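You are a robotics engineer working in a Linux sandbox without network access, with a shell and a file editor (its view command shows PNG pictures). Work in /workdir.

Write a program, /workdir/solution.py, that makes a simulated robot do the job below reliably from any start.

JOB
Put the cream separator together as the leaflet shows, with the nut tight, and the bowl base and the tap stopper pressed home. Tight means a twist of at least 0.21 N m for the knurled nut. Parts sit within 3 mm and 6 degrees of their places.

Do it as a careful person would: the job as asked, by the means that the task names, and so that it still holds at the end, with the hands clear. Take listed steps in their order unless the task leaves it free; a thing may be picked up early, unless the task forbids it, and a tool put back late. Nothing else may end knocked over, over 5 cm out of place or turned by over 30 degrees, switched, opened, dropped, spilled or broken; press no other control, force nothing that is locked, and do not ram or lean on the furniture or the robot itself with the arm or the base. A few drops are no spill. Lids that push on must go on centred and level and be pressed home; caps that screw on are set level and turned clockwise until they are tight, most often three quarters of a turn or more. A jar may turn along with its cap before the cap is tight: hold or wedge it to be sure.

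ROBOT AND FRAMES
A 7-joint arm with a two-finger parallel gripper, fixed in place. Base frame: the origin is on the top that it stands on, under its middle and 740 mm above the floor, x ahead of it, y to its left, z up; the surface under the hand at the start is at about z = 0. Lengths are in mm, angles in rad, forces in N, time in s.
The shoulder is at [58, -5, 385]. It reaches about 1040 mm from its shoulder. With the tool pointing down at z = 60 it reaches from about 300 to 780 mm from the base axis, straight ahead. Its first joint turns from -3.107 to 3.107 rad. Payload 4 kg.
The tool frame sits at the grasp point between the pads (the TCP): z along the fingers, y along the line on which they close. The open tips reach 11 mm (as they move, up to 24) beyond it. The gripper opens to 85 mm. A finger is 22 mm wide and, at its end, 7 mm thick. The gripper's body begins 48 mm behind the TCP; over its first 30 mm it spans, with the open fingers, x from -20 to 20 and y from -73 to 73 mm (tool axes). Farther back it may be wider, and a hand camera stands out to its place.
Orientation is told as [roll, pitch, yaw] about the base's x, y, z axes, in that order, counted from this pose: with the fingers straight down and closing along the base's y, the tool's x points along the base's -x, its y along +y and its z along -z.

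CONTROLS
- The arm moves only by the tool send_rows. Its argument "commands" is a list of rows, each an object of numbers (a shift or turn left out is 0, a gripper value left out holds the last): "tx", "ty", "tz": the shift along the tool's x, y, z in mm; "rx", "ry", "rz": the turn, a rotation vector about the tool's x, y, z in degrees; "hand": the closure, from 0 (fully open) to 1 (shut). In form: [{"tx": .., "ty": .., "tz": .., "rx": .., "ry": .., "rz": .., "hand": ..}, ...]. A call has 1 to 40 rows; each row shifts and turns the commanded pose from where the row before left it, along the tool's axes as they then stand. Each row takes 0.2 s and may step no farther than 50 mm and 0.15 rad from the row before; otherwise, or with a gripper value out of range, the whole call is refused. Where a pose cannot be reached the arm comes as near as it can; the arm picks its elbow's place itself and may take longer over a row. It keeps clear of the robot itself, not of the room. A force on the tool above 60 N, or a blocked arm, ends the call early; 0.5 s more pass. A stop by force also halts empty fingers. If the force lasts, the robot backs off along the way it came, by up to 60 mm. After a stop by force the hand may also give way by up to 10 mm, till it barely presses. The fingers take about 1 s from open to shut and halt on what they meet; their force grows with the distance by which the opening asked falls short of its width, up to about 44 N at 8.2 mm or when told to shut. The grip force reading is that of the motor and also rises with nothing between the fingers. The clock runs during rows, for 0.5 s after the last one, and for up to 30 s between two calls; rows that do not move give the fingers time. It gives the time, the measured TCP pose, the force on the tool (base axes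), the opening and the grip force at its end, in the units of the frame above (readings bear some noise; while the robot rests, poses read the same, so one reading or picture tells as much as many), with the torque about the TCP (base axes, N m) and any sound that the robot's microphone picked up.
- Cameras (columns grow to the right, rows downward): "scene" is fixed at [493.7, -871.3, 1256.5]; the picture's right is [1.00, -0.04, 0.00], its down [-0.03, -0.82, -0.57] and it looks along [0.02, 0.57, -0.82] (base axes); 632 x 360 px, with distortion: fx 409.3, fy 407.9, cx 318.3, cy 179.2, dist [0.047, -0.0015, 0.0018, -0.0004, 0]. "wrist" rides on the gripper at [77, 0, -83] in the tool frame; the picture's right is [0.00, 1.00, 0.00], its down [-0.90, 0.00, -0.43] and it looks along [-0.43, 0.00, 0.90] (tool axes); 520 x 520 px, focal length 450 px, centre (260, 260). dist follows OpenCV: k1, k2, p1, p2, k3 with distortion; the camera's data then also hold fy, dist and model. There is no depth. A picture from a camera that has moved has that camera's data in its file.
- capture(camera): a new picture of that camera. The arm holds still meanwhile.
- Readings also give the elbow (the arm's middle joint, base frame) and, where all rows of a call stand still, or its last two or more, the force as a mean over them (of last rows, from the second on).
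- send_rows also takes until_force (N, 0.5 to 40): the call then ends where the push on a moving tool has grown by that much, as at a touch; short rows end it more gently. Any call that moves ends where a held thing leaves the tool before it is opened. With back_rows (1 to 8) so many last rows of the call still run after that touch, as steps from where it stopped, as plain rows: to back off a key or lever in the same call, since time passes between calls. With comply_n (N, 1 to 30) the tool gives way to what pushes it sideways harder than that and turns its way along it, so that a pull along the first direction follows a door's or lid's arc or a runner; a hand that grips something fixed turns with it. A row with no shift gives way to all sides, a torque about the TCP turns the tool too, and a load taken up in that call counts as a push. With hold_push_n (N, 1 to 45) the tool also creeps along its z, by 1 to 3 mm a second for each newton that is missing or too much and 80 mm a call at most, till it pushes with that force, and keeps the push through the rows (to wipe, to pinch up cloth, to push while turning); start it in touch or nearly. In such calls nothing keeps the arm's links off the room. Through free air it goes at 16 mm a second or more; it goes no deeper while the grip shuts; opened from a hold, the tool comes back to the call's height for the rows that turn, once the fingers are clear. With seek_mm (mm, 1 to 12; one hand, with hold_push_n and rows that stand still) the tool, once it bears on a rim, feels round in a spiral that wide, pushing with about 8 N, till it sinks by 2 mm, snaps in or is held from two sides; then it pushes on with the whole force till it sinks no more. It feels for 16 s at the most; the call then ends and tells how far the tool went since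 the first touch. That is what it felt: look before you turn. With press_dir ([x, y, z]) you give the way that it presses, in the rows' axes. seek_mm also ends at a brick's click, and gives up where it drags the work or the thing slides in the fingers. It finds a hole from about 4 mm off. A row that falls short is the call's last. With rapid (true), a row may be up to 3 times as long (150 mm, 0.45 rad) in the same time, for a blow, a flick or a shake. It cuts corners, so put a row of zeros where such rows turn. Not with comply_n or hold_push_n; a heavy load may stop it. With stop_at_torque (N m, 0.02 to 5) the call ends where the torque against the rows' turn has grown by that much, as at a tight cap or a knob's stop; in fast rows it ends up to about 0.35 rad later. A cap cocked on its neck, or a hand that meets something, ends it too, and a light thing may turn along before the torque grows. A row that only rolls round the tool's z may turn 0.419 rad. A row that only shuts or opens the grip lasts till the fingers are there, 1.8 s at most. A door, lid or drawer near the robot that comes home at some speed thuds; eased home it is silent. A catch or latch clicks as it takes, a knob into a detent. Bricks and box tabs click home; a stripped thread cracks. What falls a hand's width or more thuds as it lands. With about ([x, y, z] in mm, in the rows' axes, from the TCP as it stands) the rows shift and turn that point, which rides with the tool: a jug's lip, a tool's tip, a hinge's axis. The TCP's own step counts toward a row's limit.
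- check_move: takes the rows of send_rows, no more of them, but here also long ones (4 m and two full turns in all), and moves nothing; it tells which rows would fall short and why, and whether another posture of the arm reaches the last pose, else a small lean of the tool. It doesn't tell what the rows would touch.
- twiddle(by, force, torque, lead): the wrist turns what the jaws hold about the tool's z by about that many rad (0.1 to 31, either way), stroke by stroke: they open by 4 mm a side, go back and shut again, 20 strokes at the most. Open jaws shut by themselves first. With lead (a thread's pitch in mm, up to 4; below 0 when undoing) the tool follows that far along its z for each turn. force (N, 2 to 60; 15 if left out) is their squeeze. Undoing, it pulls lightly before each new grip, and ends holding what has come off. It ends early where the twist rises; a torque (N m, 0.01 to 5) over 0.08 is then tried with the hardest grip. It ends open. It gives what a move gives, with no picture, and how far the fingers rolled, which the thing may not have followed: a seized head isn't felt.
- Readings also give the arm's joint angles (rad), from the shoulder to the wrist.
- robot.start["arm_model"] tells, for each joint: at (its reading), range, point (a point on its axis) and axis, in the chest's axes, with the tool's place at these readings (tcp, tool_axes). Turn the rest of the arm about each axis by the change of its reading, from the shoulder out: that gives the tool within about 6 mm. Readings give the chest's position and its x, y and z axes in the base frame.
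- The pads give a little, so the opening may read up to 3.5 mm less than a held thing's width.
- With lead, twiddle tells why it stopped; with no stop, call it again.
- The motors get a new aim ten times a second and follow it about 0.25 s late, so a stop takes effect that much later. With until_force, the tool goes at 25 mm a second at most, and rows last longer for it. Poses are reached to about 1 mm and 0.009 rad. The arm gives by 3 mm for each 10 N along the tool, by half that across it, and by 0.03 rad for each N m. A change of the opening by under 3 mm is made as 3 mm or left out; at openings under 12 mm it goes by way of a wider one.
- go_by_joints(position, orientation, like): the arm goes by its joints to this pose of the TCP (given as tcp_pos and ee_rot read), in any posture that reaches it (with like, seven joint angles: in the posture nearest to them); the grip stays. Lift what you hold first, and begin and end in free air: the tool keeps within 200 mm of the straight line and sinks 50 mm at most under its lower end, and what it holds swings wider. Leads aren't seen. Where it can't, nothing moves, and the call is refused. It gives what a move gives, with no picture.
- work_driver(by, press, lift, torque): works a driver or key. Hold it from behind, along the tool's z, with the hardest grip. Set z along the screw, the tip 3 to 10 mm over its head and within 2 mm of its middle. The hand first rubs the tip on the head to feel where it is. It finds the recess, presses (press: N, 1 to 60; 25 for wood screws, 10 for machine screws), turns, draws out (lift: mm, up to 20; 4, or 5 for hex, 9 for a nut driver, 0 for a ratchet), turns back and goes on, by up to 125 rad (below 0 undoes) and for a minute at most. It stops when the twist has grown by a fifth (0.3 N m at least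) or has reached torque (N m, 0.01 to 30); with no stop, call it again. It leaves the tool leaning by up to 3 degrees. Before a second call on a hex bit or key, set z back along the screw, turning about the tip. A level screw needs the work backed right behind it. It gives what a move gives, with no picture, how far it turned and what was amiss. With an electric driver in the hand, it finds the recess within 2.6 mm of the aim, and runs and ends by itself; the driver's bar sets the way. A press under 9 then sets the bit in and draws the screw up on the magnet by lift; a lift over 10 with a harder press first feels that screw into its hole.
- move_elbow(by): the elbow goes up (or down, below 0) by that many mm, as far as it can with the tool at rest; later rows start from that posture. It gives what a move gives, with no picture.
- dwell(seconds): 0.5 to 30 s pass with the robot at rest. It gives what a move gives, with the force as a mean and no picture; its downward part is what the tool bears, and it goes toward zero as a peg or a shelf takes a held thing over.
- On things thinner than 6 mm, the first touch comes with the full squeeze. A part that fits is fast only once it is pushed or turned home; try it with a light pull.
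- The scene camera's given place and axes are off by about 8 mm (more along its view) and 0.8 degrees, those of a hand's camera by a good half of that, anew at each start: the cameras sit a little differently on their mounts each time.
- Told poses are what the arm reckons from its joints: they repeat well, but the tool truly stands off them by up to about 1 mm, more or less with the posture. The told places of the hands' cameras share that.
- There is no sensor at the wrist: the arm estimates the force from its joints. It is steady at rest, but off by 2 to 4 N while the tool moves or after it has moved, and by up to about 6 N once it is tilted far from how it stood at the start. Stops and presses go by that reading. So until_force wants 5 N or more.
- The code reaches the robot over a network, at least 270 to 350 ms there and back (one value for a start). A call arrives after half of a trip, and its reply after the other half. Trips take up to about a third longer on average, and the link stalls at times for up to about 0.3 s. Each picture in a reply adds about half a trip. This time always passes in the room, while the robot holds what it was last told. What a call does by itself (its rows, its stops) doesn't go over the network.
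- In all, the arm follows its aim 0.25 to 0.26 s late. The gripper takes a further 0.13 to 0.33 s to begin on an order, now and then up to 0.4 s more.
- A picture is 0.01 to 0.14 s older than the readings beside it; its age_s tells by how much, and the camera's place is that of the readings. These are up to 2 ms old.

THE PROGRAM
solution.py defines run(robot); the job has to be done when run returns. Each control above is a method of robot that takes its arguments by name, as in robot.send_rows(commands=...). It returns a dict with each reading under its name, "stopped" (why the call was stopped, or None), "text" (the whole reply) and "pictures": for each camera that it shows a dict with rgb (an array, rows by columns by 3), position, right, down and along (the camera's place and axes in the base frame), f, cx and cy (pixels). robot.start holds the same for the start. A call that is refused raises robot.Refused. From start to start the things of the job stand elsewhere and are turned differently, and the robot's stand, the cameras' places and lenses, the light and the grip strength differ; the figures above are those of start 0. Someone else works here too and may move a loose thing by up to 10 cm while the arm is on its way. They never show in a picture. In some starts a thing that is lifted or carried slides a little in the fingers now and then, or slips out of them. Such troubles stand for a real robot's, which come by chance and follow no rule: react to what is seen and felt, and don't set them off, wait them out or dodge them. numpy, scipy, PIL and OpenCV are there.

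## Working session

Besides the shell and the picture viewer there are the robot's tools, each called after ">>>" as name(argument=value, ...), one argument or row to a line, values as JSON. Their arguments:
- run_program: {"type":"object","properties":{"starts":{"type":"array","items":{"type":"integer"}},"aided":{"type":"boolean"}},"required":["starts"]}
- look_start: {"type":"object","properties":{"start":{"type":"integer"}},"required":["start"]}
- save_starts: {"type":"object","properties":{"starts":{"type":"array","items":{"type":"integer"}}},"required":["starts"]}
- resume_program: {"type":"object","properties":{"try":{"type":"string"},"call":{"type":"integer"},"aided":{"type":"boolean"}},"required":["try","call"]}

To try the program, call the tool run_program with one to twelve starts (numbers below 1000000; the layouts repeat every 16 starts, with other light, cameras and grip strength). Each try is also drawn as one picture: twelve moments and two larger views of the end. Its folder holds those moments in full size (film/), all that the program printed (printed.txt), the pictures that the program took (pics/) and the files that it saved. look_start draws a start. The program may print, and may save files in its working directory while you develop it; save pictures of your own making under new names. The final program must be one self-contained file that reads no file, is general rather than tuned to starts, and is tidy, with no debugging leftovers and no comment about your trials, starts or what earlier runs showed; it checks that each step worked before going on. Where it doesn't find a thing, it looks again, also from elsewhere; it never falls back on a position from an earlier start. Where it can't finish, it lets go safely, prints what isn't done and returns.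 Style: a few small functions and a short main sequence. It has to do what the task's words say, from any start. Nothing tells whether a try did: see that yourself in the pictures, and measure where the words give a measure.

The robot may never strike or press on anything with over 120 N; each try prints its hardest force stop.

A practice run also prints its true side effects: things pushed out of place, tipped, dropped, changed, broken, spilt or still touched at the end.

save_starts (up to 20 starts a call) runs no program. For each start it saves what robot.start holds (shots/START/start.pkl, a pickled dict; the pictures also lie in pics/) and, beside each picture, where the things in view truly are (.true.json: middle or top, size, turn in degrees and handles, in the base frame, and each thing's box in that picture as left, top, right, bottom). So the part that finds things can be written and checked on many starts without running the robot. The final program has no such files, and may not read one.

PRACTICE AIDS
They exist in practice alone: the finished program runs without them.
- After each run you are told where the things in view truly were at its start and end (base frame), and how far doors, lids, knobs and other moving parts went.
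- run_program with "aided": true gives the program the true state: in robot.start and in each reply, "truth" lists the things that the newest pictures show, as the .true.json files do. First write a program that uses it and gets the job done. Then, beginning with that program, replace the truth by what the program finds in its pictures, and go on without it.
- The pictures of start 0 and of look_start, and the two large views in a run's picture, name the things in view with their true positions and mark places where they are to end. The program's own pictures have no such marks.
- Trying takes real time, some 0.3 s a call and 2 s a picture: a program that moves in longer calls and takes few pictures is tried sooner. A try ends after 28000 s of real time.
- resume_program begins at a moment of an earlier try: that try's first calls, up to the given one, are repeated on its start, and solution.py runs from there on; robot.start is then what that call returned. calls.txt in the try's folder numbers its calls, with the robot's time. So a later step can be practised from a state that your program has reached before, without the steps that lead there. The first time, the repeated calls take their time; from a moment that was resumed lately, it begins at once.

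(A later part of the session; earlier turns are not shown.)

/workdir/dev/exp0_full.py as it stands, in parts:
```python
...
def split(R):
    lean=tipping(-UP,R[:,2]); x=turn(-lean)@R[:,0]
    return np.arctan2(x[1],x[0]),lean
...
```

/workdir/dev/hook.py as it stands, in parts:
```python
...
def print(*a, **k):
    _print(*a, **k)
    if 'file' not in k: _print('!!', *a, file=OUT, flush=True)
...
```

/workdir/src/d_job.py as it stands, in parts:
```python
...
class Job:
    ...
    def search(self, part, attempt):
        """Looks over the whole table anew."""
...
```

>>> run_program(
  starts=[32,33,34,35,36,37,38,40,41,44,45,47],
  aided=true,
)

```text
start 32: the program ran to its end; ended at 620 s after 276 calls; force stops 0; side effects: none; picture: runs/040_start32/film.png
truly, at the start (base frame, mm): sealing ring middle [333.0, -416.0, 20.0], turned 48.0 degrees; milk distributor middle [424.0, 105.0, 28.0], turned 39.0 degrees; bowl disc middle [389.0, -361.0, 27.0], turned 48.0 degrees; bowl disc middle [441.0, -303.0, 27.0], turned 48.0 degrees; bowl disc middle [493.0, -245.0, 27.0], turned 48.0 degrees; bowl disc middle [546.0, -187.0, 27.0], turned 48.0 degrees; bowl disc middle [333.0, -311.0, 27.0], turned 48.0 degrees; bowl disc middle [385.0, -253.0, 27.0], turned 48.0 degrees; bowl disc middle [437.0, -195.0, 27.0], turned 48.0 degrees; top disc middle [489.0, -137.0, 31.0], turned 48.0 degrees; bowl hood middle [584.0, -52.0, 34.0], turned 51.0 degrees; milk spout middle [567.0, 176.0, 21.0], turned -72.0 degrees; cream spout middle [765.0, 391.0, 23.0], turned 140.0 degrees; float chamber middle [381.0, -66.0, 19.0], turned 47.0 degrees; float middle [901.0, 200.0, 12.0], turned 141.0 degrees; milk tank middle [244.0, -152.0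, 37.0], turned 47.0 degrees
truly, at the end (base frame, mm): sealing ring middle [426.0, -178.0, 22.0], turned 64.0 degrees; milk distributor middle [424.0, 105.0, 28.0], turned 39.0 degrees; bowl disc middle [389.0, -361.0, 27.0], turned 48.0 degrees; bowl disc middle [441.0, -303.0, 27.0], turned 48.0 degrees; bowl disc middle [493.0, -245.0, 27.0], turned 48.0 degrees; bowl disc middle [546.0, -187.0, 27.0], turned 48.0 degrees; bowl disc middle [333.0, -311.0, 27.0], turned 48.0 degrees; bowl disc middle [385.0, -253.0, 27.0], turned 48.0 degrees; bowl disc middle [437.0, -195.0, 27.0], turned 48.0 degrees; top disc middle [489.0, -137.0, 31.0], turned 48.0 degrees; bowl hood middle [584.0, -52.0, 34.0], turned 51.0 degrees; milk spout middle [567.0, 176.0, 21.0], turned -72.0 degrees; cream spout middle [765.0, 391.0, 23.0], turned 140.0 degrees; float chamber middle [381.0, -66.0, 19.0], turned 47.0 degrees; float middle [901.0, 200.0, 12.0], turned 141.0 degrees; milk tank middle [244.0, -152.0, 37.0], turned 47.0 degrees
sealing ring: it slipped out of the fingers
sealing ring: it was not found
sealing ring: it was not found
sealing ring: it was not found
sealing ring: it was not found
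sealing ring: it was not found
sealing ring: it was not found
Stopped: the sealing ring could not be put in. Not done: sealing ring, milk distributor, bowl disc, bowl disc, bowl disc, bowl disc, bowl disc, bowl disc, bowl disc, top disc, bowl hood, knurled nut, milk spout, cream spout, float chamber, float, milk tank, tap stopper.

start 33: the program crashed; ended at 1057 s after 494 calls; force stops 0; side effects: none; picture: runs/040_start33/film.png
truly, at the start (base frame, mm): sealing ring middle [314.0, -422.0, 20.0], turned 44.0 degrees; milk distributor middle [597.0, -61.0, 28.0], turned -9.0 degrees; bowl disc middle [373.0, -371.0, 27.0], turned 44.0 degrees; bowl disc middle [429.0, -316.0, 27.0], turned 44.0 degrees; bowl disc middle [485.0, -262.0, 27.0], turned 44.0 degrees; bowl disc middle [541.0, -207.0, 27.0], turned 44.0 degrees; bowl disc middle [320.0, -316.0, 27.0], turned 44.0 degrees; bowl disc middle [376.0, -262.0, 27.0], turned 44.0 degrees; bowl disc middle [432.0, -207.0, 27.0], turned 44.0 degrees; top disc middle [487.0, -153.0, 31.0], turned 44.0 degrees; bowl hood middle [883.0, 219.0, 34.0], turned 134.0 degrees; milk spout middle [649.0, 166.0, 21.0], turned 75.0 degrees; cream spout middle [754.0, 363.0, 23.0], turned -68.0 degrees; float chamber middle [372.0, -5.0, 19.0], turned 145.0 degrees; float middle [856.0, 112.0, 12.0], turned -52.0 degrees; milk tank middle [259.0, -162.0, 37.0], turned 51.0 degrees
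truly, at the end (base frame, mm): sealing ring middle [513.0, 46.0, 63.0], turned 112.0 degrees; bowl hood middle [512.0, 46.0, 99.0], turned 118.0 degrees; milk spout middle [649.0, 166.0, 21.0], turned 75.0 degrees; cream spout middle [754.0, 363.0, 23.0], turned -68.0 degrees; float chamber middle [372.0, -5.0, 19.0], turned 145.0 degrees; float middle [856.0, 112.0, 12.0], turned -52.0 degrees; milk tank middle [259.0, -162.0, 37.0], turned 51.0 degrees; bowl base middle [513.0, 46.0, 99.0], turned 99.0 degrees; knurled nut middle [513.0, 46.0, 140.0], turned 78.0 degrees; tap stopper middle [121.0, -251.0, 9.0], turned -140.0 degrees; cream separator leaflet middle [315.0, 257.0, 133.0], turned 51.0 degrees; draining board middle [402.0, -290.0, 18.0], turned 44.0 degrees
bowl base: it slipped out of the fingers
milk distributor: it slipped out of the fingers
bowl hood: it slipped out of the fingers
Traceback (most recent call last):
  File "solution.py", line 1314, in run
    _run(SPY)
    ~~~~^^^^^
  File "solution.py", line 1166, in run
    job.tighten(thing)
    ~~~~~~~~~~~^^^^^^^
  File "solution.py", line 1149, in tighten
    self.spin_down(nut)
    ~~~~~~~~~~~~~~^^^^^
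  File "solution.py", line 1135, in spin_down
    arm.grip(NUT.width + SPARE_OPENING)
    ~~~~~~~~^^^^^^^^^^^^^^^^^^^^^^^^^^^
  File "solution.py", line 336, in grip
    self.note(self.robot.send_rows(commands=[{"hand": float(1 - opening / 85)}]))
              ~~~~~~~~~~~~~~~~~~~~^^^^^^^^^^^^^^^^^^^^^^^^^^^^^^^^^^^^^^^^^^^^^^
  File "solution.py", line 1202, in f
    if k == 'send_rows' and 'hand' in kw['commands'][0] and not fault and JOB.arm.asked < 84 and kw['commands'][0]['hand'] > 1 - JOB.arm.asked / 85 and sys._getframe(2).f_code.co_name == 'pick': s.fallen = None
                                                                          ^^^^^^^^^^^^^^^^^^
TypeError: '<' not supported between instances of 'NoneType' and 'int'

start 34: the program ran to its end; ended at 671 s after 269 calls; force stops 0; side effects: sep base on the floor; picture: runs/040_start34/film.png
truly, at the start (base frame, mm): sealing ring middle [517.0, -71.0, 20.0], turned 87.0 degrees; milk distributor middle [448.0, 342.0, 28.0], turned 97.0 degrees; bowl disc middle [525.0, 7.0, 27.0], turned 87.0 degrees; bowl disc middle [529.0, 85.0, 27.0], turned 87.0 degrees; bowl disc middle [532.0, 163.0, 27.0], turned 87.0 degrees; bowl disc middle [536.0, 241.0, 27.0], turned 87.0 degrees; bowl disc middle [449.0, 10.0, 27.0], turned 87.0 degrees; bowl disc middle [453.0, 88.0, 27.0], turned 87.0 degrees; bowl disc middle [456.0, 166.0, 27.0], turned 87.0 degrees; top disc middle [460.0, 244.0, 31.0], turned 87.0 degrees; bowl hood middle [511.0, 667.0, 34.0], turned 120.0 degrees; milk spout middle [307.0, 553.0, 21.0], turned -97.0 degrees; cream spout middle [298.0, 810.0, 23.0], turned -139.0 degrees; float chamber middle [294.0, 237.0, 19.0], turned 157.0 degrees; float middle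 [498.0, 775.0, 12.0], turned -26.0 degrees; milk tank middle [279.0, 47.0, 37.0], turned 87.0 degrees
truly, at the end (base frame, mm): sealing ring middle [517.0, -71.0, 20.0], turned 87.0 degrees; milk distributor middle [448.0, 342.0, 28.0], turned 97.0 degrees; bowl disc middle [525.0, 7.0, 27.0], turned 87.0 degrees; bowl disc middle [529.0, 85.0, 27.0], turned 87.0 degrees; bowl disc middle [532.0, 163.0, 27.0], turned 87.0 degrees; bowl disc middle [536.0, 241.0, 27.0], turned 87.0 degrees; bowl disc middle [449.0, 10.0, 27.0], turned 87.0 degrees; bowl disc middle [453.0, 88.0, 27.0], turned 87.0 degrees; bowl disc middle [456.0, 166.0, 27.0], turned 87.0 degrees; top disc middle [460.0, 244.0, 31.0], turned 87.0 degrees; bowl hood middle [511.0, 667.0, 34.0], turned 120.0 degrees; milk spout middle [307.0, 553.0, 21.0], turned -97.0 degrees; cream spout middle [298.0, 810.0, 23.0], turned -139.0 degrees; float chamber middle [294.0, 237.0, 19.0], turned 157.0 degrees; float middle [498.0, 775.0, 12.0], turned -26.0 degrees; milk tank middle [279.0, 47.0, 37.0], turned 87.0 degrees
bowl base: it slipped out of the fingers
bowl base: it was not found
bowl base: it was not found
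bowl base: it was not found
bowl base: it was not found
bowl base: it was not found
bowl base: it was not found
Stopped: the bowl base could not be put in. Not done: bowl base, sealing ring, milk distributor, bowl disc, bowl disc, bowl disc, bowl disc, bowl disc, bowl disc, bowl disc, top disc, bowl hood, knurled nut, milk spout, cream spout, float chamber, float, milk tank, tap stopper.

start 35: the program ran to its end; ended at 880 s after 446 calls; force stops 0; side effects: none; picture: runs/040_start35/film.png
truly, at the start (base frame, mm): sealing ring middle [325.0, -383.0, 20.0], turned 42.0 degrees; milk distributor middle [627.0, -78.0, 28.0], turned 124.0 degrees; bowl disc middle [386.0, -335.0, 27.0], turned 42.0 degrees; bowl disc middle [445.0, -283.0, 27.0], turned 42.0 degrees; bowl disc middle [503.0, -231.0, 27.0], turned 42.0 degrees; bowl disc middle [561.0, -179.0, 27.0], turned 42.0 degrees; bowl disc middle [336.0, -278.0, 27.0], turned 42.0 degrees; bowl disc middle [394.0, -226.0, 27.0], turned 42.0 degrees; bowl disc middle [452.0, -174.0, 27.0], turned 42.0 degrees; top disc middle [510.0, -122.0, 31.0], turned 42.0 degrees; bowl hood middle [817.0, 48.0, 34.0], turned 31.0 degrees; milk spout middle [633.0, 190.0, 21.0], turned -115.0 degrees; cream spout middle [740.0, 373.0, 23.0], turned -21.0 degrees; float chamber middle [388.0, 19.0, 19.0], turned -68.0 degrees; float middle [872.0, 185.0, 12.0], turned -84.0 degrees; milk tank middle [216.0, -112.0, 37.0], turned 54.0 degrees
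truly, at the end (base frame, mm): sealing ring middle [514.0, 46.0, 63.0], turned 108.0 degrees; milk distributor middle [513.0, 46.0, 94.0], turned 115.0 degrees; bowl disc middle [386.0, -335.0, 27.0], turned 42.0 degrees; bowl disc middle [512.0, 46.0, 97.0], turned 130.0 degrees; bowl disc middle [512.0, 46.0, 89.0], turned 41.0 degrees; bowl disc middle [512.0, 46.0, 85.0], turned 41.0 degrees; bowl disc middle [336.0, -278.0, 27.0], turned 42.0 degrees; bowl disc middle [481.0, 41.0, 78.0], turned 72.0 degrees; bowl disc middle [513.0, 46.0, 81.0], turned 41.0 degrees; top disc middle [510.0, -122.0, 31.0], turned 42.0 degrees; bowl hood middle [817.0, 48.0, 34.0], turned 31.0 degrees; milk spout middle [633.0, 190.0, 21.0], turned -115.0 degrees; cream spout middle [740.0, 373.0, 23.0], turned -21.0 degrees; float chamber middle [388.0, 19.0, 19.0], turned -68.0 degrees; float middle [872.0, 185.0, 12.0], turned -84.0 degrees; milk tank middle [216.0, -112.0, 37.0], turned 54.0 degrees
milk distributor: it slipped out of the fingers
bowl disc: it slipped out of the fingers
bowl disc: the fingers missed it
bowl disc: it would not go down in its place
bowl disc: it would not go down in its place
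bowl disc: the fingers missed it
bowl disc: the fingers missed it
Stopped: the bowl disc could not be put in. Not done: bowl disc, bowl disc, bowl disc, bowl disc, top disc, bowl hood, knurled nut, milk spout, cream spout, float chamber, float, milk tank, tap stopper.

start 36: the program ran to its end; ended at 1814 s after 825 calls; force stops 0; side effects: sep disc3 on the floor; picture: runs/040_start36/film.png
truly, at the start (base frame, mm): sealing ring middle [332.0, -411.0, 20.0], turned 45.0 degrees; milk distributor middle [656.0, -102.0, 28.0], turned -98.0 degrees; bowl disc middle [390.0, -360.0, 27.0], turned 45.0 degrees; bowl disc middle [446.0, -305.0, 27.0], turned 45.0 degrees; bowl disc middle [501.0, -250.0, 27.0], turned 45.0 degrees; bowl disc middle [557.0, -196.0, 27.0], turned 45.0 degrees; bowl disc middle [337.0, -306.0, 27.0], turned 45.0 degrees; bowl disc middle [392.0, -251.0, 27.0], turned 45.0 degrees; bowl disc middle [448.0, -196.0, 27.0], turned 45.0 degrees; top disc middle [503.0, -142.0, 31.0], turned 45.0 degrees; bowl hood middle [838.0, 105.0, 34.0], turned 42.0 degrees; milk spout middle [604.0, 160.0, 21.0], turned 58.0 degrees; cream spout middle [728.0, 272.0, 23.0], turned 45.0 degrees; float chamber middle [407.0, -29.0, 19.0], turned 35.0 degrees; float middle [903.0, 207.0, 12.0], turned 51.0 degrees; milk tank middle [262.0, -172.0, 37.0], turned 50.0 degrees
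truly, at the end (base frame, mm): sealing ring middle [513.0, 46.0, 63.0], turned 110.0 degrees; milk distributor middle [513.0, 45.0, 94.0], turned 165.0 degrees; bowl disc middle [390.0, -360.0, 27.0], turned 45.0 degrees; bowl disc middle [446.0, -305.0, 27.0], turned 45.0 degrees; bowl disc middle [513.0, 45.0, 81.0], turned 45.0 degrees; bowl disc middle [337.0, -306.0, 27.0], turned 45.0 degrees; bowl disc middle [392.0, -251.0, 27.0], turned 45.0 degrees; bowl disc middle [513.0, 45.0, 85.0], turned 40.0 degrees; top disc middle [502.0, -143.0, 31.0], turned 38.0 degrees; bowl hood middle [838.0, 105.0, 34.0], turned 42.0 degrees; milk spout middle [604.0, 160.0, 21.0], turned 58.0 degrees; cream spout middle [728.0, 272.0, 23.0], turned 45.0 degrees; float chamber middle [407.0, -29.0, 19.0], turned 35.0 degrees; float middle [903.0, 207.0, 12.0], turned 51.0 degrees; milk tank middle [262.0, -172.0, 37.0], turned 50.0 degrees; bowl base middle [513.0, 46.0, 99.0], turned 125.0 degrees
bowl base: it slipped out of the fingers
milk distributor: the fingers missed it
milk distributor: it slipped out of the fingers
bowl disc: it slipped out of the fingers
bowl disc: it is not where it was
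bowl disc: it would not go down in its place
bowl disc: it would not go down in its place
bowl disc: it would not go down in its place
bowl disc: it would not go down in its place
bowl disc: it slipped out of the fingers
Stopped: the bowl disc could not be put in. Not done: bowl disc, bowl disc, bowl disc, bowl disc, bowl disc, top disc, bowl hood, knurled nut, milk spout, cream spout, float chamber, float, milk tank, tap stopper.

start 37: the program ran to its end; ended at 1184 s after 603 calls; force stops 0; side effects: none; picture: runs/040_start37/film.png
truly, at the start (base frame, mm): sealing ring middle [322.0, -406.0, 20.0], turned 45.0 degrees; milk distributor middle [607.0, -45.0, 28.0], turned 57.0 degrees; bowl disc middle [381.0, -355.0, 27.0], turned 45.0 degrees; bowl disc middle [436.0, -300.0, 27.0], turned 45.0 degrees; bowl disc middle [491.0, -244.0, 27.0], turned 45.0 degrees; bowl disc middle [546.0, -189.0, 27.0], turned 45.0 degrees; bowl disc middle [327.0, -301.0, 27.0], turned 45.0 degrees; bowl disc middle [382.0, -246.0, 27.0], turned 45.0 degrees; bowl disc middle [437.0, -191.0, 27.0], turned 45.0 degrees; top disc middle [492.0, -136.0, 31.0], turned 45.0 degrees; bowl hood middle [853.0, 114.0, 34.0], turned 31.0 degrees; milk spout middle [666.0, 166.0, 21.0], turned 51.0 degrees; cream spout middle [769.0, 283.0, 23.0], turned -124.0 degrees; float chamber middle [377.0, -67.0, 19.0], turned -23.0 degrees; float middle [939.0, 184.0, 12.0], turned 120.0 degrees; milk tank middle [229.0, -168.0, 37.0], turned 43.0 degrees
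truly, at the end (base frame, mm): sealing ring middle [513.0, 45.0, 63.0], turned 94.0 degrees; bowl hood middle [513.0, 46.0, 99.0], turned 30.0 degrees; milk spout middle [666.0, 166.0, 21.0], turned 51.0 degrees; cream spout middle [769.0, 283.0, 23.0], turned -124.0 degrees; float chamber middle [377.0, -67.0, 19.0], turned -23.0 degrees; float middle [939.0, 184.0, 12.0], turned 120.0 degrees; milk tank middle [229.0, -168.0, 37.0], turned 43.0 degrees; bowl base middle [513.0, 46.0, 99.0], turned 51.0 degrees; knurled nut middle [513.0, 46.0, 139.0], turned 47.0 degrees; tap stopper middle [529.0, -295.0, 9.0], turned -30.0 degrees; cream separator leaflet middle [396.0, 270.0, 133.0], turned 54.0 degrees
bowl hood: it slipped out of the fingers
knurled nut: it is not where it was
knurled nut: it is not where it was
knurled nut: it slipped out of the fingers
knurled nut: it is not where it was
knurled nut: it is not where it was
knurled nut: it is not where it was
Stopped: the knurled nut could not be put in. Not done: knurled nut, milk spout, cream spout, float chamber, float, milk tank, tap stopper.

start 38: the program ran to its end; ended at 1092 s after 520 calls; force stops 0; side effects: none; picture: runs/040_start38/film.png
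truly, at the start (base frame, mm): sealing ring middle [303.0, -408.0, 20.0], turned 44.0 degrees; milk distributor middle [404.0, 123.0, 28.0], turned -153.0 degrees; bowl disc middle [362.0, -357.0, 27.0], turned 44.0 degrees; bowl disc middle [417.0, -303.0, 27.0], turned 44.0 degrees; bowl disc middle [473.0, -248.0, 27.0], turned 44.0 degrees; bowl disc middle [529.0, -194.0, 27.0], turned 44.0 degrees; bowl disc middle [309.0, -303.0, 27.0], turned 44.0 degrees; bowl disc middle [364.0, -249.0, 27.0], turned 44.0 degrees; bowl disc middle [420.0, -194.0, 27.0], turned 44.0 degrees; top disc middle [476.0, -139.0, 31.0], turned 44.0 degrees; bowl hood middle [760.0, 116.0, 34.0], turned -90.0 degrees; milk spout middle [554.0, 236.0, 21.0], turned -142.0 degrees; cream spout middle [816.0, 346.0, 23.0], turned 10.0 degrees; float chamber middle [342.0, -32.0, 19.0], turned 44.0 degrees; float middle [840.0, 53.0, 12.0], turned -151.0 degrees; milk tank middle [220.0, -149.0, 37.0], turned 43.0 degrees
truly, at the end (base frame, mm): sealing ring middle [513.0, 46.0, 63.0], turned 108.0 degrees; milk distributor middle [512.0, 46.0, 94.0], turned -168.0 degrees; bowl disc middle [513.0, 47.0, 97.0], turned 150.0 degrees; bowl disc middle [421.0, -301.0, 29.0], turned 41.0 degrees; bowl disc middle [513.0, 46.0, 85.0], turned 59.0 degrees; bowl disc middle [512.0, 46.0, 81.0], turned 42.0 degrees; bowl disc middle [513.0, 46.0, 93.0], turned 74.0 degrees; bowl disc middle [514.0, 46.0, 89.0], turned 59.0 degrees; bowl disc middle [420.0, -220.0, 28.0], turned 41.0 degrees; top disc middle [476.0, -139.0, 31.0], turned 44.0 degrees; bowl hood middle [760.0, 116.0, 34.0], turned -90.0 degrees; milk spout middle [554.0, 236.0, 21.0], turned -142.0 degrees; cream spout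 middle [816.0, 346.0, 23.0], turned 10.0 degrees; float chamber middle [342.0, -32.0, 19.0], turned 44.0 degrees; float middle [840.0, 53.0, 12.0], turned -151.0 degrees; milk tank middle [220.0, -149.0, 37.0], turned 43.0 degrees
bowl disc: it slipped out of the fingers
bowl disc: it slipped out of the fingers
bowl disc: it was not found
bowl disc: it was not found
bowl disc: it was not found
bowl disc: it was not found
bowl disc: it was not found
bowl disc: it was not found
bowl disc: it was not found
Stopped: the bowl disc could not be put in. Not done: bowl disc, bowl disc, top disc, bowl hood, knurled nut, milk spout, cream spout, float chamber, float, milk tank, tap stopper.

start 40: the program ran to its end; ended at 915 s after 430 calls; force stops 0; side effects: none; picture: runs/040_start40/film.png
truly, at the start (base frame, mm): sealing ring middle [323.0, -429.0, 20.0], turned 44.0 degrees; milk distributor middle [597.0, -42.0, 28.0], turned 152.0 degrees; bowl disc middle [382.0, -378.0, 27.0], turned 44.0 degrees; bowl disc middle [438.0, -324.0, 27.0], turned 44.0 degrees; bowl disc middle [494.0, -270.0, 27.0], turned 44.0 degrees; bowl disc middle [550.0, -216.0, 27.0], turned 44.0 degrees; bowl disc middle [329.0, -324.0, 27.0], turned 44.0 degrees; bowl disc middle [385.0, -270.0, 27.0], turned 44.0 degrees; bowl disc middle [441.0, -215.0, 27.0], turned 44.0 degrees; top disc middle [497.0, -161.0, 31.0], turned 44.0 degrees; bowl hood middle [823.0, 123.0, 34.0], turned -161.0 degrees; milk spout middle [635.0, 138.0, 21.0], turned 46.0 degrees; cream spout middle [732.0, 415.0, 23.0], turned -85.0 degrees; float chamber middle [414.0, -28.0, 19.0], turned -131.0 degrees; float middle [771.0, 212.0, 12.0], turned -112.0 degrees; milk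 tank middle [199.0, -163.0, 37.0], turned 41.0 degrees
truly, at the end (base frame, mm): 
bowl disc: it slipped out of the fingers
bowl disc: it slipped out of the fingers
bowl disc: it is out of reach
bowl disc: it is out of reach
bowl disc: it is out of reach
bowl disc: it is out of reach
bowl disc: it is out of reach
bowl disc: it is out of reach
Stopped: the bowl disc could not be put in. Not done: bowl disc, bowl disc, bowl disc, bowl disc, top disc, bowl hood, knurled nut, milk spout, cream spout, float chamber, float, milk tank, tap stopper.

start 41: the program ran to its end; ended at 702 s after 304 calls; force stops 1, the hardest at 60 N; side effects: none; picture: runs/040_start41/film.png
truly, at the start (base frame, mm): sealing ring middle [328.0, -419.0, 20.0], turned 44.0 degrees; milk distributor middle [684.0, -30.0, 28.0], turned -157.0 degrees; bowl disc middle [387.0, -368.0, 27.0], turned 44.0 degrees; bowl disc middle [443.0, -314.0, 27.0], turned 44.0 degrees; bowl disc middle [499.0, -259.0, 27.0], turned 44.0 degrees; bowl disc middle [555.0, -205.0, 27.0], turned 44.0 degrees; bowl disc middle [334.0, -314.0, 27.0], turned 44.0 degrees; bowl disc middle [390.0, -259.0, 27.0], turned 44.0 degrees; bowl disc middle [446.0, -205.0, 27.0], turned 44.0 degrees; top disc middle [502.0, -151.0, 31.0], turned 44.0 degrees; bowl hood middle [749.0, 42.0, 34.0], turned 46.0 degrees; milk spout middle [578.0, 173.0, 21.0], turned 38.0 degrees; cream spout middle [724.0, 274.0, 23.0], turned 44.0 degrees; float chamber middle [393.0, 0.0, 19.0], turned 116.0 degrees; float middle [888.0, 300.0, 12.0], turned -56.0 degrees; milk tank middle [229.0, -144.0, 37.0], turned 35.0 degrees
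truly, at the end (base frame, mm): sealing ring middle [514.0, 47.0, 63.0], turned 81.0 degrees; milk distributor middle [733.0, -25.0, 19.0], turned -42.0 degrees; bowl disc middle [387.0, -368.0, 27.0], turned 44.0 degrees; bowl disc middle [443.0, -314.0, 27.0], turned 44.0 degrees; bowl disc middle [499.0, -259.0, 27.0], turned 44.0 degrees; bowl disc middle [555.0, -205.0, 27.0], turned 44.0 degrees; bowl disc middle [334.0, -314.0, 27.0], turned 44.0 degrees; bowl disc middle [390.0, -259.0, 27.0], turned 44.0 degrees; bowl disc middle [446.0, -205.0, 27.0], turned 44.0 degrees; top disc middle [502.0, -151.0, 31.0], turned 44.0 degrees; bowl hood middle [749.0, 42.0, 34.0], turned 46.0 degrees; milk spout middle [578.0, 173.0, 21.0], turned 38.0 degrees; cream spout middle [724.0, 274.0, 23.0], turned 44.0 degrees; float chamber middle [393.0, 0.0, 19.0], turned 116.0 degrees; float middle [888.0, 300.0, 12.0], turned -56.0 degrees; milk tank middle [229.0, -144.0, 37.0], turned 35.0 degrees
milk distributor: it slipped out of the fingers
milk distributor: it was not found
milk distributor: it was not found
milk distributor: it was not found
milk distributor: it was not found
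milk distributor: it was not found
milk distributor: it was not found
Stopped: the milk distributor could not be put in. Not done: milk distributor, bowl disc, bowl disc, bowl disc, bowl disc, bowl disc, bowl disc, bowl disc, top disc, bowl hood, knurled nut, milk spout, cream spout, float chamber, float, milk tank, tap stopper.

start 44: the program ran to its end; ended at 1529 s after 686 calls; force stops 0; side effects: sep disc2 on the floor; picture: runs/040_start44/film.png
truly, at the start (base frame, mm): sealing ring middle [319.0, -391.0, 20.0], turned 43.0 degrees; milk distributor middle [558.0, -57.0, 28.0], turned -58.0 degrees; bowl disc middle [380.0, -342.0, 27.0], turned 43.0 degrees; bowl disc middle [437.0, -290.0, 27.0], turned 43.0 degrees; bowl disc middle [495.0, -237.0, 27.0], turned 43.0 degrees; bowl disc middle [552.0, -184.0, 27.0], turned 43.0 degrees; bowl disc middle [328.0, -286.0, 27.0], turned 43.0 degrees; bowl disc middle [386.0, -234.0, 27.0], turned 43.0 degrees; bowl disc middle [443.0, -181.0, 27.0], turned 43.0 degrees; top disc middle [501.0, -128.0, 31.0], turned 43.0 degrees; bowl hood middle [759.0, 83.0, 34.0], turned 36.0 degrees; milk spout middle [600.0, 198.0, 21.0], turned -139.0 degrees; cream spout middle [790.0, 333.0, 23.0], turned 33.0 degrees; float chamber middle [382.0, 12.0, 19.0], turned -141.0 degrees; float middle [875.0, 180.0, 12.0], turned 108.0 degrees; milk tank middle [247.0, -157.0, 37.0], turned 43.0 degrees
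truly, at the end (base frame, mm): sealing ring middle [513.0, 47.0, 63.0], turned 104.0 degrees; milk distributor middle [513.0, 46.0, 94.0], turned -29.0 degrees; bowl disc middle [513.0, 46.0, 101.0], turned 28.0 degrees; bowl disc middle [513.0, 46.0, 89.0], turned 162.0 degrees; bowl disc middle [513.0, 46.0, 81.0], turned 42.0 degrees; bowl disc middle [513.0, 46.0, 97.0], turned 57.0 degrees; bowl disc middle [513.0, 46.0, 93.0], turned 42.0 degrees; bowl disc middle [513.0, 46.0, 84.0], turned 27.0 degrees; top disc middle [501.0, -128.0, 31.0], turned 43.0 degrees; bowl hood middle [759.0, 83.0, 34.0], turned 36.0 degrees; milk spout middle [600.0, 198.0, 21.0], turned -139.0 degrees; cream spout middle [790.0, 333.0, 23.0], turned 33.0 degrees; float chamber middle [382.0, 12.0, 19.0], turned -141.0 degrees; float middle [875.0, 180.0, 12.0], turned 108.0 degrees; milk tank middle [247.0, -157.0, 37.0], turned 43.0 degrees; bowl base middle [513.0, 46.0, 99.0], turned 128.0 degrees
bowl disc: it slipped out of the fingers
bowl disc: it slipped out of the fingers
bowl disc: the fingers missed it
bowl disc: it slipped out of the fingers
bowl disc: it was not found
bowl disc: it was not found
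bowl disc: it was not found
bowl disc: it was not found
bowl disc: it was not found
bowl disc: it was not found
bowl disc: it was not found
Stopped: the bowl disc could not be put in. Not done: bowl disc, top disc, bowl hood, knurled nut, milk spout, cream spout, float chamber, float, milk tank, tap stopper.

start 45: the program ran to its end; ended at 1436 s after 624 calls; force stops 0; side effects: none; picture: runs/040_start45/film.png
truly, at the start (base frame, mm): sealing ring middle [311.0, -415.0, 20.0], turned 47.0 degrees; milk distributor middle [601.0, -9.0, 28.0], turned 39.0 degrees; bowl disc middle [368.0, -362.0, 27.0], turned 47.0 degrees; bowl disc middle [422.0, -305.0, 27.0], turned 47.0 degrees; bowl disc middle [475.0, -248.0, 27.0], turned 47.0 degrees; bowl disc middle [529.0, -191.0, 27.0], turned 47.0 degrees; bowl disc middle [313.0, -310.0, 27.0], turned 47.0 degrees; bowl disc middle [366.0, -253.0, 27.0], turned 47.0 degrees; bowl disc middle [420.0, -196.0, 27.0], turned 47.0 degrees; top disc middle [473.0, -139.0, 31.0], turned 47.0 degrees; bowl hood middle [818.0, 141.0, 34.0], turned -44.0 degrees; milk spout middle [565.0, 189.0, 21.0], turned 31.0 degrees; cream spout middle [716.0, 369.0, 23.0], turned -136.0 degrees; float chamber middle [389.0, 32.0, 19.0], turned -113.0 degrees; float middle [915.0, 185.0, 12.0], turned -72.0 degrees; milk tank middle [243.0, -153.0, 37.0], turned 63.0 degrees
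truly, at the end (base frame, mm): sealing ring middle [514.0, 45.0, 63.0], turned 93.0 degrees; milk distributor middle [513.0, 46.0, 94.0], turned 41.0 degrees; bowl disc middle [513.0, 47.0, 101.0], turned 152.0 degrees; bowl disc middle [513.0, 46.0, 92.0], turned 47.0 degrees; bowl disc middle [514.0, 46.0, 88.0], turned 48.0 degrees; bowl disc middle [513.0, 46.0, 81.0], turned 63.0 degrees; bowl disc middle [513.0, 47.0, 97.0], turned 92.0 degrees; bowl disc middle [319.0, -212.0, 18.0], turned 139.0 degrees; bowl disc middle [513.0, 46.0, 84.0], turned 47.0 degrees; top disc middle [473.0, -139.0, 31.0], turned 47.0 degrees; bowl hood middle [818.0, 141.0, 34.0], turned -44.0 degrees; milk spout middle [564.0, 191.0, 21.0], turned 32.0 degrees; cream spout middle [716.0, 369.0, 23.0], turned -136.0 degrees; float chamber middle [389.0, 32.0, 19.0], turned -113.0 degrees; float middle [915.0, 185.0, 12.0], turned -72.0 degrees; milk tank middle [242.0, -153.0, 37.0], turned 63.0 degrees
bowl base: it slipped out of the fingers
milk distributor: the fingers missed it
milk distributor: it slipped out of the fingers
bowl disc: it slipped out of the fingers
bowl disc: it was not found
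bowl disc: it was not found
bowl disc: it was not found
bowl disc: it was not found
bowl disc: it was not found
bowl disc: it was not found
bowl disc: it was not found
Stopped: the bowl disc could not be put in. Not done: bowl disc, top disc, bowl hood, knurled nut, milk spout, cream spout, float chamber, float, milk tank, tap stopper.

start 47: the program crashed; ended at 753 s after 385 calls; force stops 0; side effects: none; picture: runs/040_start47/film.png
truly, at the start (base frame, mm): sealing ring middle [335.0, -394.0, 20.0], turned 47.0 degrees; milk distributor middle [622.0, -69.0, 28.0], turned -124.0 degrees; bowl disc middle [392.0, -341.0, 27.0], turned 47.0 degrees; bowl disc middle [446.0, -284.0, 27.0], turned 47.0 degrees; bowl disc middle [499.0, -227.0, 27.0], turned 47.0 degrees; bowl disc middle [553.0, -171.0, 27.0], turned 47.0 degrees; bowl disc middle [337.0, -288.0, 27.0], turned 47.0 degrees; bowl disc middle [391.0, -232.0, 27.0], turned 47.0 degrees; bowl disc middle [444.0, -175.0, 27.0], turned 47.0 degrees; top disc middle [498.0, -118.0, 31.0], turned 47.0 degrees; bowl hood middle [840.0, 145.0, 34.0], turned 45.0 degrees; milk spout middle [557.0, 176.0, 21.0], turned 135.0 degrees; cream spout middle [707.0, 366.0, 23.0], turned 154.0 degrees; float chamber middle [383.0, 65.0, 19.0], turned -127.0 degrees; float middle [901.0, 215.0, 12.0], turned 131.0 degrees; milk tank middle [245.0, -109.0, 37.0], turned 51.0 degrees
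truly, at the end (base frame, mm): sealing ring middle [514.0, 46.0, 63.0], turned 93.0 degrees; bowl hood middle [512.0, 46.0, 99.0], turned 32.0 degrees; milk spout middle [557.0, 176.0, 21.0], turned 135.0 degrees; cream spout middle [707.0, 366.0, 23.0], turned 154.0 degrees; float chamber middle [383.0, 65.0, 19.0], turned -127.0 degrees; float middle [901.0, 215.0, 12.0], turned 131.0 degrees; milk tank middle [245.0, -109.0, 37.0], turned 51.0 degrees; bowl base middle [513.0, 46.0, 99.0], turned 150.0 degrees; knurled nut middle [513.0, 46.0, 145.0], turned 91.0 degrees; tap stopper middle [158.0, -243.0, 9.0], turned -139.0 degrees; cream separator leaflet middle [282.0, 228.0, 133.0], turned 46.0 degrees; draining board middle [417.0, -258.0, 18.0], turned 46.0 degrees
bowl base: it slipped out of the fingers
Traceback (most recent call last):
  File "solution.py", line 1314, in run
    _run(SPY)
    ~~~~^^^^^
  File "solution.py", line 1166, in run
    job.tighten(thing)
    ~~~~~~~~~~~^^^^^^^
  File "solution.py", line 1149, in tighten
    self.spin_down(nut)
    ~~~~~~~~~~~~~~^^^^^
  File "solution.py", line 1135, in spin_down
    arm.grip(NUT.width + SPARE_OPENING)
    ~~~~~~~~^^^^^^^^^^^^^^^^^^^^^^^^^^^
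  File "solution.py", line 336, in grip
    self.note(self.robot.send_rows(commands=[{"hand": float(1 - opening / 85)}]))
              ~~~~~~~~~~~~~~~~~~~~^^^^^^^^^^^^^^^^^^^^^^^^^^^^^^^^^^^^^^^^^^^^^^
  File "solution.py", line 1202, in f
    if k == 'send_rows' and 'hand' in kw['commands'][0] and not fault and JOB.arm.asked < 84 and kw['commands'][0]['hand'] > 1 - JOB.arm.asked / 85 and sys._getframe(2).f_code.co_name == 'pick': s.fallen = None
                                                                          ^^^^^^^^^^^^^^^^^^
TypeError: '<' not supported between instances of 'NoneType' and 'int'
```

```bash
cd /workdir; python3 - <<'P'
import glob,re
for f in sorted(glob.glob('runs/040*/dev.txt')):
    L=open(f).read().splitlines(); part=None; last=None
    for i,l in enumerate(L):
        if l.startswith('=='): part=l[3:].split(' #')[0]
        if 'FAULT' in l or 'left the tool' in l:
            m=re.search(r'#(\d+).*?p=\[(.*?)\]',l)
            fell=[]
            for x in L[i+1:]:
                if x.startswith('  picked') or x.startswith('=='): break
                if 'fell:' in x: fell.append(re.sub(r'\s+',' ',x.split('[')[1]).replace('.',''))
            print(f[14:16],part,'#'+m[1],'REAL' if 'left the' in l else '',[round(float(v)) for v in m[2].split(',')],'->',fell[:3])
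P
```

```text
32 sealing ring #80  [456, -190, 192] -> [' 426 -178 22] tilt 33']
33 bowl base #57  [743, 9, 202] -> []
33 milk distributor #145  [596, -61, 157] -> ['571 -63 28] tilt 0']
33 bowl hood #385  [734, 151, 248] -> ['779 105 34] tilt 0']
34 bowl base #73  [536, 528, 203] -> []
35 milk distributor #101  [627, -79, 228] -> [' 717 -102 28] tilt 0']
35 bowl disc #228  [503, 20, 192] -> ['481 38 78] tilt 55']
36 bowl base #56  [728, 17, 201] -> []
36 milk distributor #181  [580, -75, 226] -> ['588 -74 28] tilt 0']
36 bowl disc #286  [506, -99, 192] -> [' 557 -127 12] tilt 161']
36 bowl disc #809 REAL [676, -40, 211] -> [' 719 292 -733] tilt 180']
37 bowl hood #296  [845, 111, 197] -> ['853 147 34] tilt 0']
37 knurled nut #432  [564, 120, 196] -> []
38 bowl disc #141  [420, -194, 192] -> [' 420 -220 28] tilt 30']
38 bowl disc #227  [418, -302, 140] -> [' 421 -301 29] tilt 30']
40 bowl disc #144  [441, -215, 139] -> []
40 bowl disc #231  [421, -180, 193] -> []
41 milk distributor #105  [685, -29, 208] -> ['733 -25 19] tilt 112']
44 bowl disc #159  [443, -178, 137] -> []
44 bowl disc #224  [497, -198, 192] -> [' 504 -190 15] tilt 0']
44 bowl disc #351  [458, -195, 192] -> [' 447 -228 15] tilt 180', '514 45 89] tilt 1', '513 46 93] tilt 1']
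45 bowl base #54  [511, 47, 202] -> []
45 milk distributor #180  [591, -82, 227] -> [' 571 -121 28] tilt 0']
45 bowl disc #309  [401, -181, 192] -> [' 319 -212 18] tilt 134']
47 bowl base #55  [693, 42, 201] -> []
```

```bash
cd /workdir; ls; wc -l src/*.py dev/*.py; cat dev/hook.py; cat dev/build.sh
```

```text
data
dev
pics
runs
shots
solution.py
src
src_v1
src_v2
start0
tmp
   206 src/a_parts.py
   146 src/b_arm.py
   332 src/c_vision.py
   487 src/d_job.py
    43 dev/ba.py
   116 dev/core.py
    85 dev/exp0.py
   105 dev/exp0_full.py
    39 dev/exp1.py
   146 dev/hook.py
    32 dev/kin.py
    38 dev/lib0.py
    40 dev/lib1.py
    58 dev/meas.py
    24 dev/off.py
    10 dev/sheet.py
    19 dev/show.py
    10 dev/sub.py
    26 dev/survey0.py
    27 dev/surveys.py
   210 dev/vis.py
  2199 total


# ---------------- development hook
import pickle, time, sys, traceback
np.set_printoptions(precision=1, suppress=True, linewidth=200)
LOG = []; OUT = open('dev.txt', 'w'); T0 = time.time()
def dbg(*a):
    print(*a, file=OUT, flush=True)
class Spy:
    def __init__(s, r): s.r = r; s.start = r.start; s.Refused = r.Refused; s.n = 0; s.truth = None; s.clock = 0; s.drop = None; s.fallen = None; s.told = set()
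    def __getattr__(s, k):
        def f(**kw):
            fault = False
            if k == 'send_rows' and s.drop is not None:
                rows = kw['commands']
                if s.drop < len(rows):
                    rows = [dict(x) for x in rows[:s.drop + 4]]; rows[s.drop]['hand'] = max(0, 1 - (JOB.arm.opening + 8) / 85)
                    s.r.send_rows(commands=rows); s.n += 1; s.drop = None; fault = True
                    kw = dict(commands=[{'hand': float(1 - JOB.arm.asked / 85)}])
                else: s.drop -= len(rows)
            try: r = getattr(s.r, k)(**kw)
            except s.Refused as e: dbg(f"    REFUSED {k} {e}"); raise
            s.n += 1
            if fault:
                r['stopped'] = 'FAULT'; s.fallen = JOB.held.part.name
            if k == 'capture' and s.fallen:
                T = [x for x in (r.get('truth') or []) if x['name'] == s.fallen and (x['centre'][2] != 27 or x['tilt'])]
                for x in T:
                    m = f"    fell: {x['name']} {np.round(x['centre'])} tilt {x['tilt']}"
                    if m not in s.told and (s.fallen != 'bowl disc' or x['tilt'] or np.hypot(*(np.array(x['centre']) - JOB.bench.housing.foot)[:2]) > 5 and abs(x['centre'][2] - 27) > .6): dbg(m); s.told.add(m)
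            if k == 'send_rows' and 'hand' in kw['commands'][0] and not fault and JOB.arm.asked < 84 and kw['commands'][0]['hand'] > 1 - JOB.arm.asked / 85 and sys._getframe(2).f_code.co_name == 'pick': s.fallen = None
            pass; s.clock = r.get('clock', s.clock)
            if k == 'capture':
                s.truth = r.get('truth'); s.pic = r['pictures'].get('wrist')
            if k == 'send_rows' and 'left the' in str(r.get('stopped')): s.fallen = JOB.todo[0].name
            if k != 'capture' and (r.get('stopped') or k != 'send_rows') or r.get('heard'):
                why = str(r.get('stopped')).replace('the force on the tool changed by as much as was asked', 'force').split('; the commanded')[0]
                dbg(f"    #{s.n} {k[:4]} {[b for a,b in kw.items() if a!='commands']} p={r.get('tcp_pos')} F={r.get('ft_force')} w={r.get('gripper_width')} {r.get('heard') or ''} {r.get('fingers rolled','')} {r['joint angles'] if k == 'go_by_joints' else ''} {why[:150]}")
            return r
        return f
_look = Eye.look
def look(s):
    v = _look(s); who = sys._getframe(1).f_code.co_name
    LOG.append(dict(name=who + ' ' + (JOB.todo[0].name if JOB.todo else ''), pic=dict(SPY.pic), r={k: v for k, v in s.arm.reply.items() if k not in ('pictures', 'text')}, truth=SPY.truth, mount=s.mount, call=SPY.n))
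    LOG[-1]['pic']['rgb'] = cv2.imencode('.png', SPY.pic['rgb'])[1]
    return v
Eye.look = look
QS = []
_fit = fit
def fit(*a):
    r = _fit(*a); QS.append(r); return r
def _sight(name, n):
    f = getattr(Eye, name)
    def g(s, guess, *a):
        QS.clear(); t = None
        try:
            t = f(s, guess, *a); return t
        finally:
            best = max(QS, key=lambda r: r.merit); u = t or best.thing; tr = ''
            c = u.place(UP * u.part.height / 2) + (u.axes[:, 0] * 29 if u.part.tube else 0)
            T = [x for x in (SPY.truth or []) if x['name'] == u.part.name]
            if T:
                x = min(T, key=lambda x: np.linalg.norm(c - x['centre'])); tr = f"err {c - x['centre']} tilt {x['tilt']}"
                if u.part.tube: tr += f" yaw {np.degrees(wrap(angle_of(u.axes[:,0]) - np.radians(x['yaw'] + 90))):.1f}"
            dbg(f"  [{len(LOG)-1}] #{SPY.n} {name[6:] or 'loose'}{'' if t else ' NONE'} q={QS[0].quality:.2f}/{best.quality:.2f} d={u.grip_point - guess.grip_point} turn={np.degrees(turn_of(u.axes @ guess.axes.T))} at={u.foot} {tr}")
            for l in LOG[-n:]: l.update(part=u.part.name, guess=(guess.foot, guess.axes), seen=(u.foot, u.axes), q=best.quality, kind=name)
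    setattr(Eye, name, g)
for _n, _k in (('sight', 1), ('sight_held', 1), ('sight_lying', 2), ('sight_seated', 2)): _sight(_n, _k)
def _wrap(name, show):
    f = getattr(Job, name)
    def g(s, *a, **k):
        r = f(s, *a, **k); m = show(s, r, *a)
        if m: dbg(m)
        return r
    setattr(Job, name, g)
_wrap('pick', lambda s, r, p: f"  picked cost={p.cost:.1f} swing={wrap(p.grasp[0]-bearing(p.thing.foot)):.2f} lean={p.grasp[1]} side={p.grasp[2]} hold={p.thing.part.hold[1]} w={s.arm.opening}")
_wrap('lower', lambda s, r, g: f"  lowered {'ok' if r else 'FAILED'} swing={wrap(tool_angles(s.arm.axes)[0]-bearing(s.arm.point)):.2f} lean={tool_angles(s.arm.axes)[1]:.2f} dz={s.arm.point[2]-carrying(s.held, g)[0][2]:.1f} miss={(s.held.carried_to(s.arm.pose).foot-g.foot)[:2]}")
_find_things = find_things
def find_things(views, parts, housing, socket=None):
    r = _find_things(views, parts, housing, socket)
    dbg(f"loose {len(r)}/{len(parts)} " + ' '.join(f"{t.part.name[-8:]}{t.foot.round().astype(int)}" for t in r if len(parts) == 19 or parts[0].name[-4:] == t.part.name[-4:])); return r
_wrap('take_stock', lambda s, r: f"housing {s.bench.housing.foot} front {np.degrees(angle_of(s.bench.housing.axes[:,0])):.0f} mount {s.eye.mount*[1,1,1,1e3,1e3,1e3]}")
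_seat = Job.seat
def seat(s, part):
    dbg(f"== {part.name} #{SPY.n} t={SPY.clock} real={time.time()-T0:.0f} cpu={time.process_time():.0f}")
    if part in (STOPPER,) and 'truth' in SPY.start: SPY.capture(camera='scene')
    STATES[SPY.n] = pickle.dumps(({k: _pack(v) for k, v in s.bench.__dict__.items()}, s.eye.mount, _pack(s.todo)))
    return _seat(s, part)
Job.seat = seat
STATES = {}
def _pack(v):
    if isinstance(v, Thing): return ('T', v.part.name, v.foot, v.axes)
    if isinstance(v, Part): return ('P', v.name)
    if isinstance(v, list): return [_pack(x) for x in v]
    return v
def _unpack(v):
    P = {p.name: p for p in LEAFLET_ORDER + [HOUSING, UPTURNED_DISC]}
    if isinstance(v, tuple) and v and isinstance(v[0], str): return Thing(P[v[1]], v[2], v[3]) if v[0] == 'T' else P[v[1]]
    if isinstance(v, list): return [_unpack(x) for x in v]
    return v
_init = Job.__init__
def init(s, r):
    global JOB; JOB = s; _init(s, r)
Job.__init__ = init
FAULTS = 0
_travel = Job.travel
DROPPED = set()
def travel(s, point, axes, clearance=45, step=40):
    key = len(s.todo)
    if FAULTS and s.arm.load is not None and key not in DROPPED:
        DROPPED.add(key); rng = np.random.default_rng(int(abs(SPY.start['tcp_pos'][1] * 10 + s.bench.socket[0] * 100)) + key)
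        if rng.random() < (FAULTS if s.held.part is not DISC else FAULTS / 2):
            R = [s.arm.aim, *s.bench.route(s.arm.aim, (point, axes), clearance)]
            n = sum(len(between(a, b, 20 if i == 0 else step)) for i, (a, b) in enumerate(zip(R, R[1:])))
            SPY.drop = int(rng.integers(max(n - 3, 1)))
    try: _travel(s, point, axes, clearance, step)
    finally: SPY.drop = None
Job.travel = travel
_move = Arm.move
def move(s, point, axes=None, step=40):
    try: _move(s, point, axes, step)
    except Trouble as t:
        if 'get where' in str(t): dbg(f"    short: {point} at {s.point} q={np.round(s.reply['joint angles'],2).tolist()} {s.reply['text'][:200]}")
        raise
Arm.move = move
_print = print
def print(*a, **k):
    _print(*a, **k)
    if 'file' not in k: _print('!!', *a, file=OUT, flush=True)
_run = run
RESUME = None; STOP = 99
def run(robot):
    global SPY, LEAFLET_ORDER
    SPY = Spy(robot)
    if RESUME:
        bench, mount, todo = pickle.loads(RESUME)
        bench = {k: _unpack(v) for k, v in bench.items()}; todo = _unpack(todo)
        def take_stock(s):
            s.bench = Bench.__new__(Bench); s.bench.__dict__.update(bench); s.eye.mount = mount; s.todo = list(todo)
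        Job.take_stock = take_stock
        LEAFLET_ORDER = list(todo)[:STOP]
    try:
        _run(SPY)
    finally:
        dbg(f"end #{SPY.n} t={SPY.clock} real={time.time()-T0:.0f} cpu={time.process_time():.0f}")
        pickle.dump(LOG, open('log.pkl', 'wb')); pickle.dump(STATES, open('states.pkl', 'wb'))
cd /workdir
cat src/a_parts.py src/b_arm.py src/c_vision.py src/d_job.py > solution.py
[ "$1" = final ] && exit
cat dev/hook.py >> solution.py
[ -n "$FAULTS" ] && echo "FAULTS = $FAULTS" >> solution.py
[ -n "$STOP" ] && echo "STOP = $STOP" >> solution.py
if [ -n "$1" ]; then python3 - "$1" "$2" >> solution.py <<'P'
import sys,pickle,glob
S=pickle.load(open(sorted(glob.glob(f'runs/{sys.argv[1]}*/states.pkl'))[0],'rb'))
b,m,t=pickle.loads(S[int(sys.argv[2])])
if 'fixtures' in b:
    import numpy as np
    f=b.pop('fixtures'); b['rack']=f[f[:,3]!=10]; b['leaflet']=f[f[:,3]==10]; b.pop('wide_spots')
    L=pickle.loads(S[min(S)])[0]['loose']
    b['socket']=[x[2] for x in L if x[1]=='sealing ring'][0]
    b['spots']=[x[2] for x in L if x[2][2]<1 and x[1] not in ('float','knurled nut','tap stopper')]
print('RESUME =',repr(pickle.dumps((b,m,t))))
P
fi
python3 -c "import solution"; rm -f dev.txt
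```

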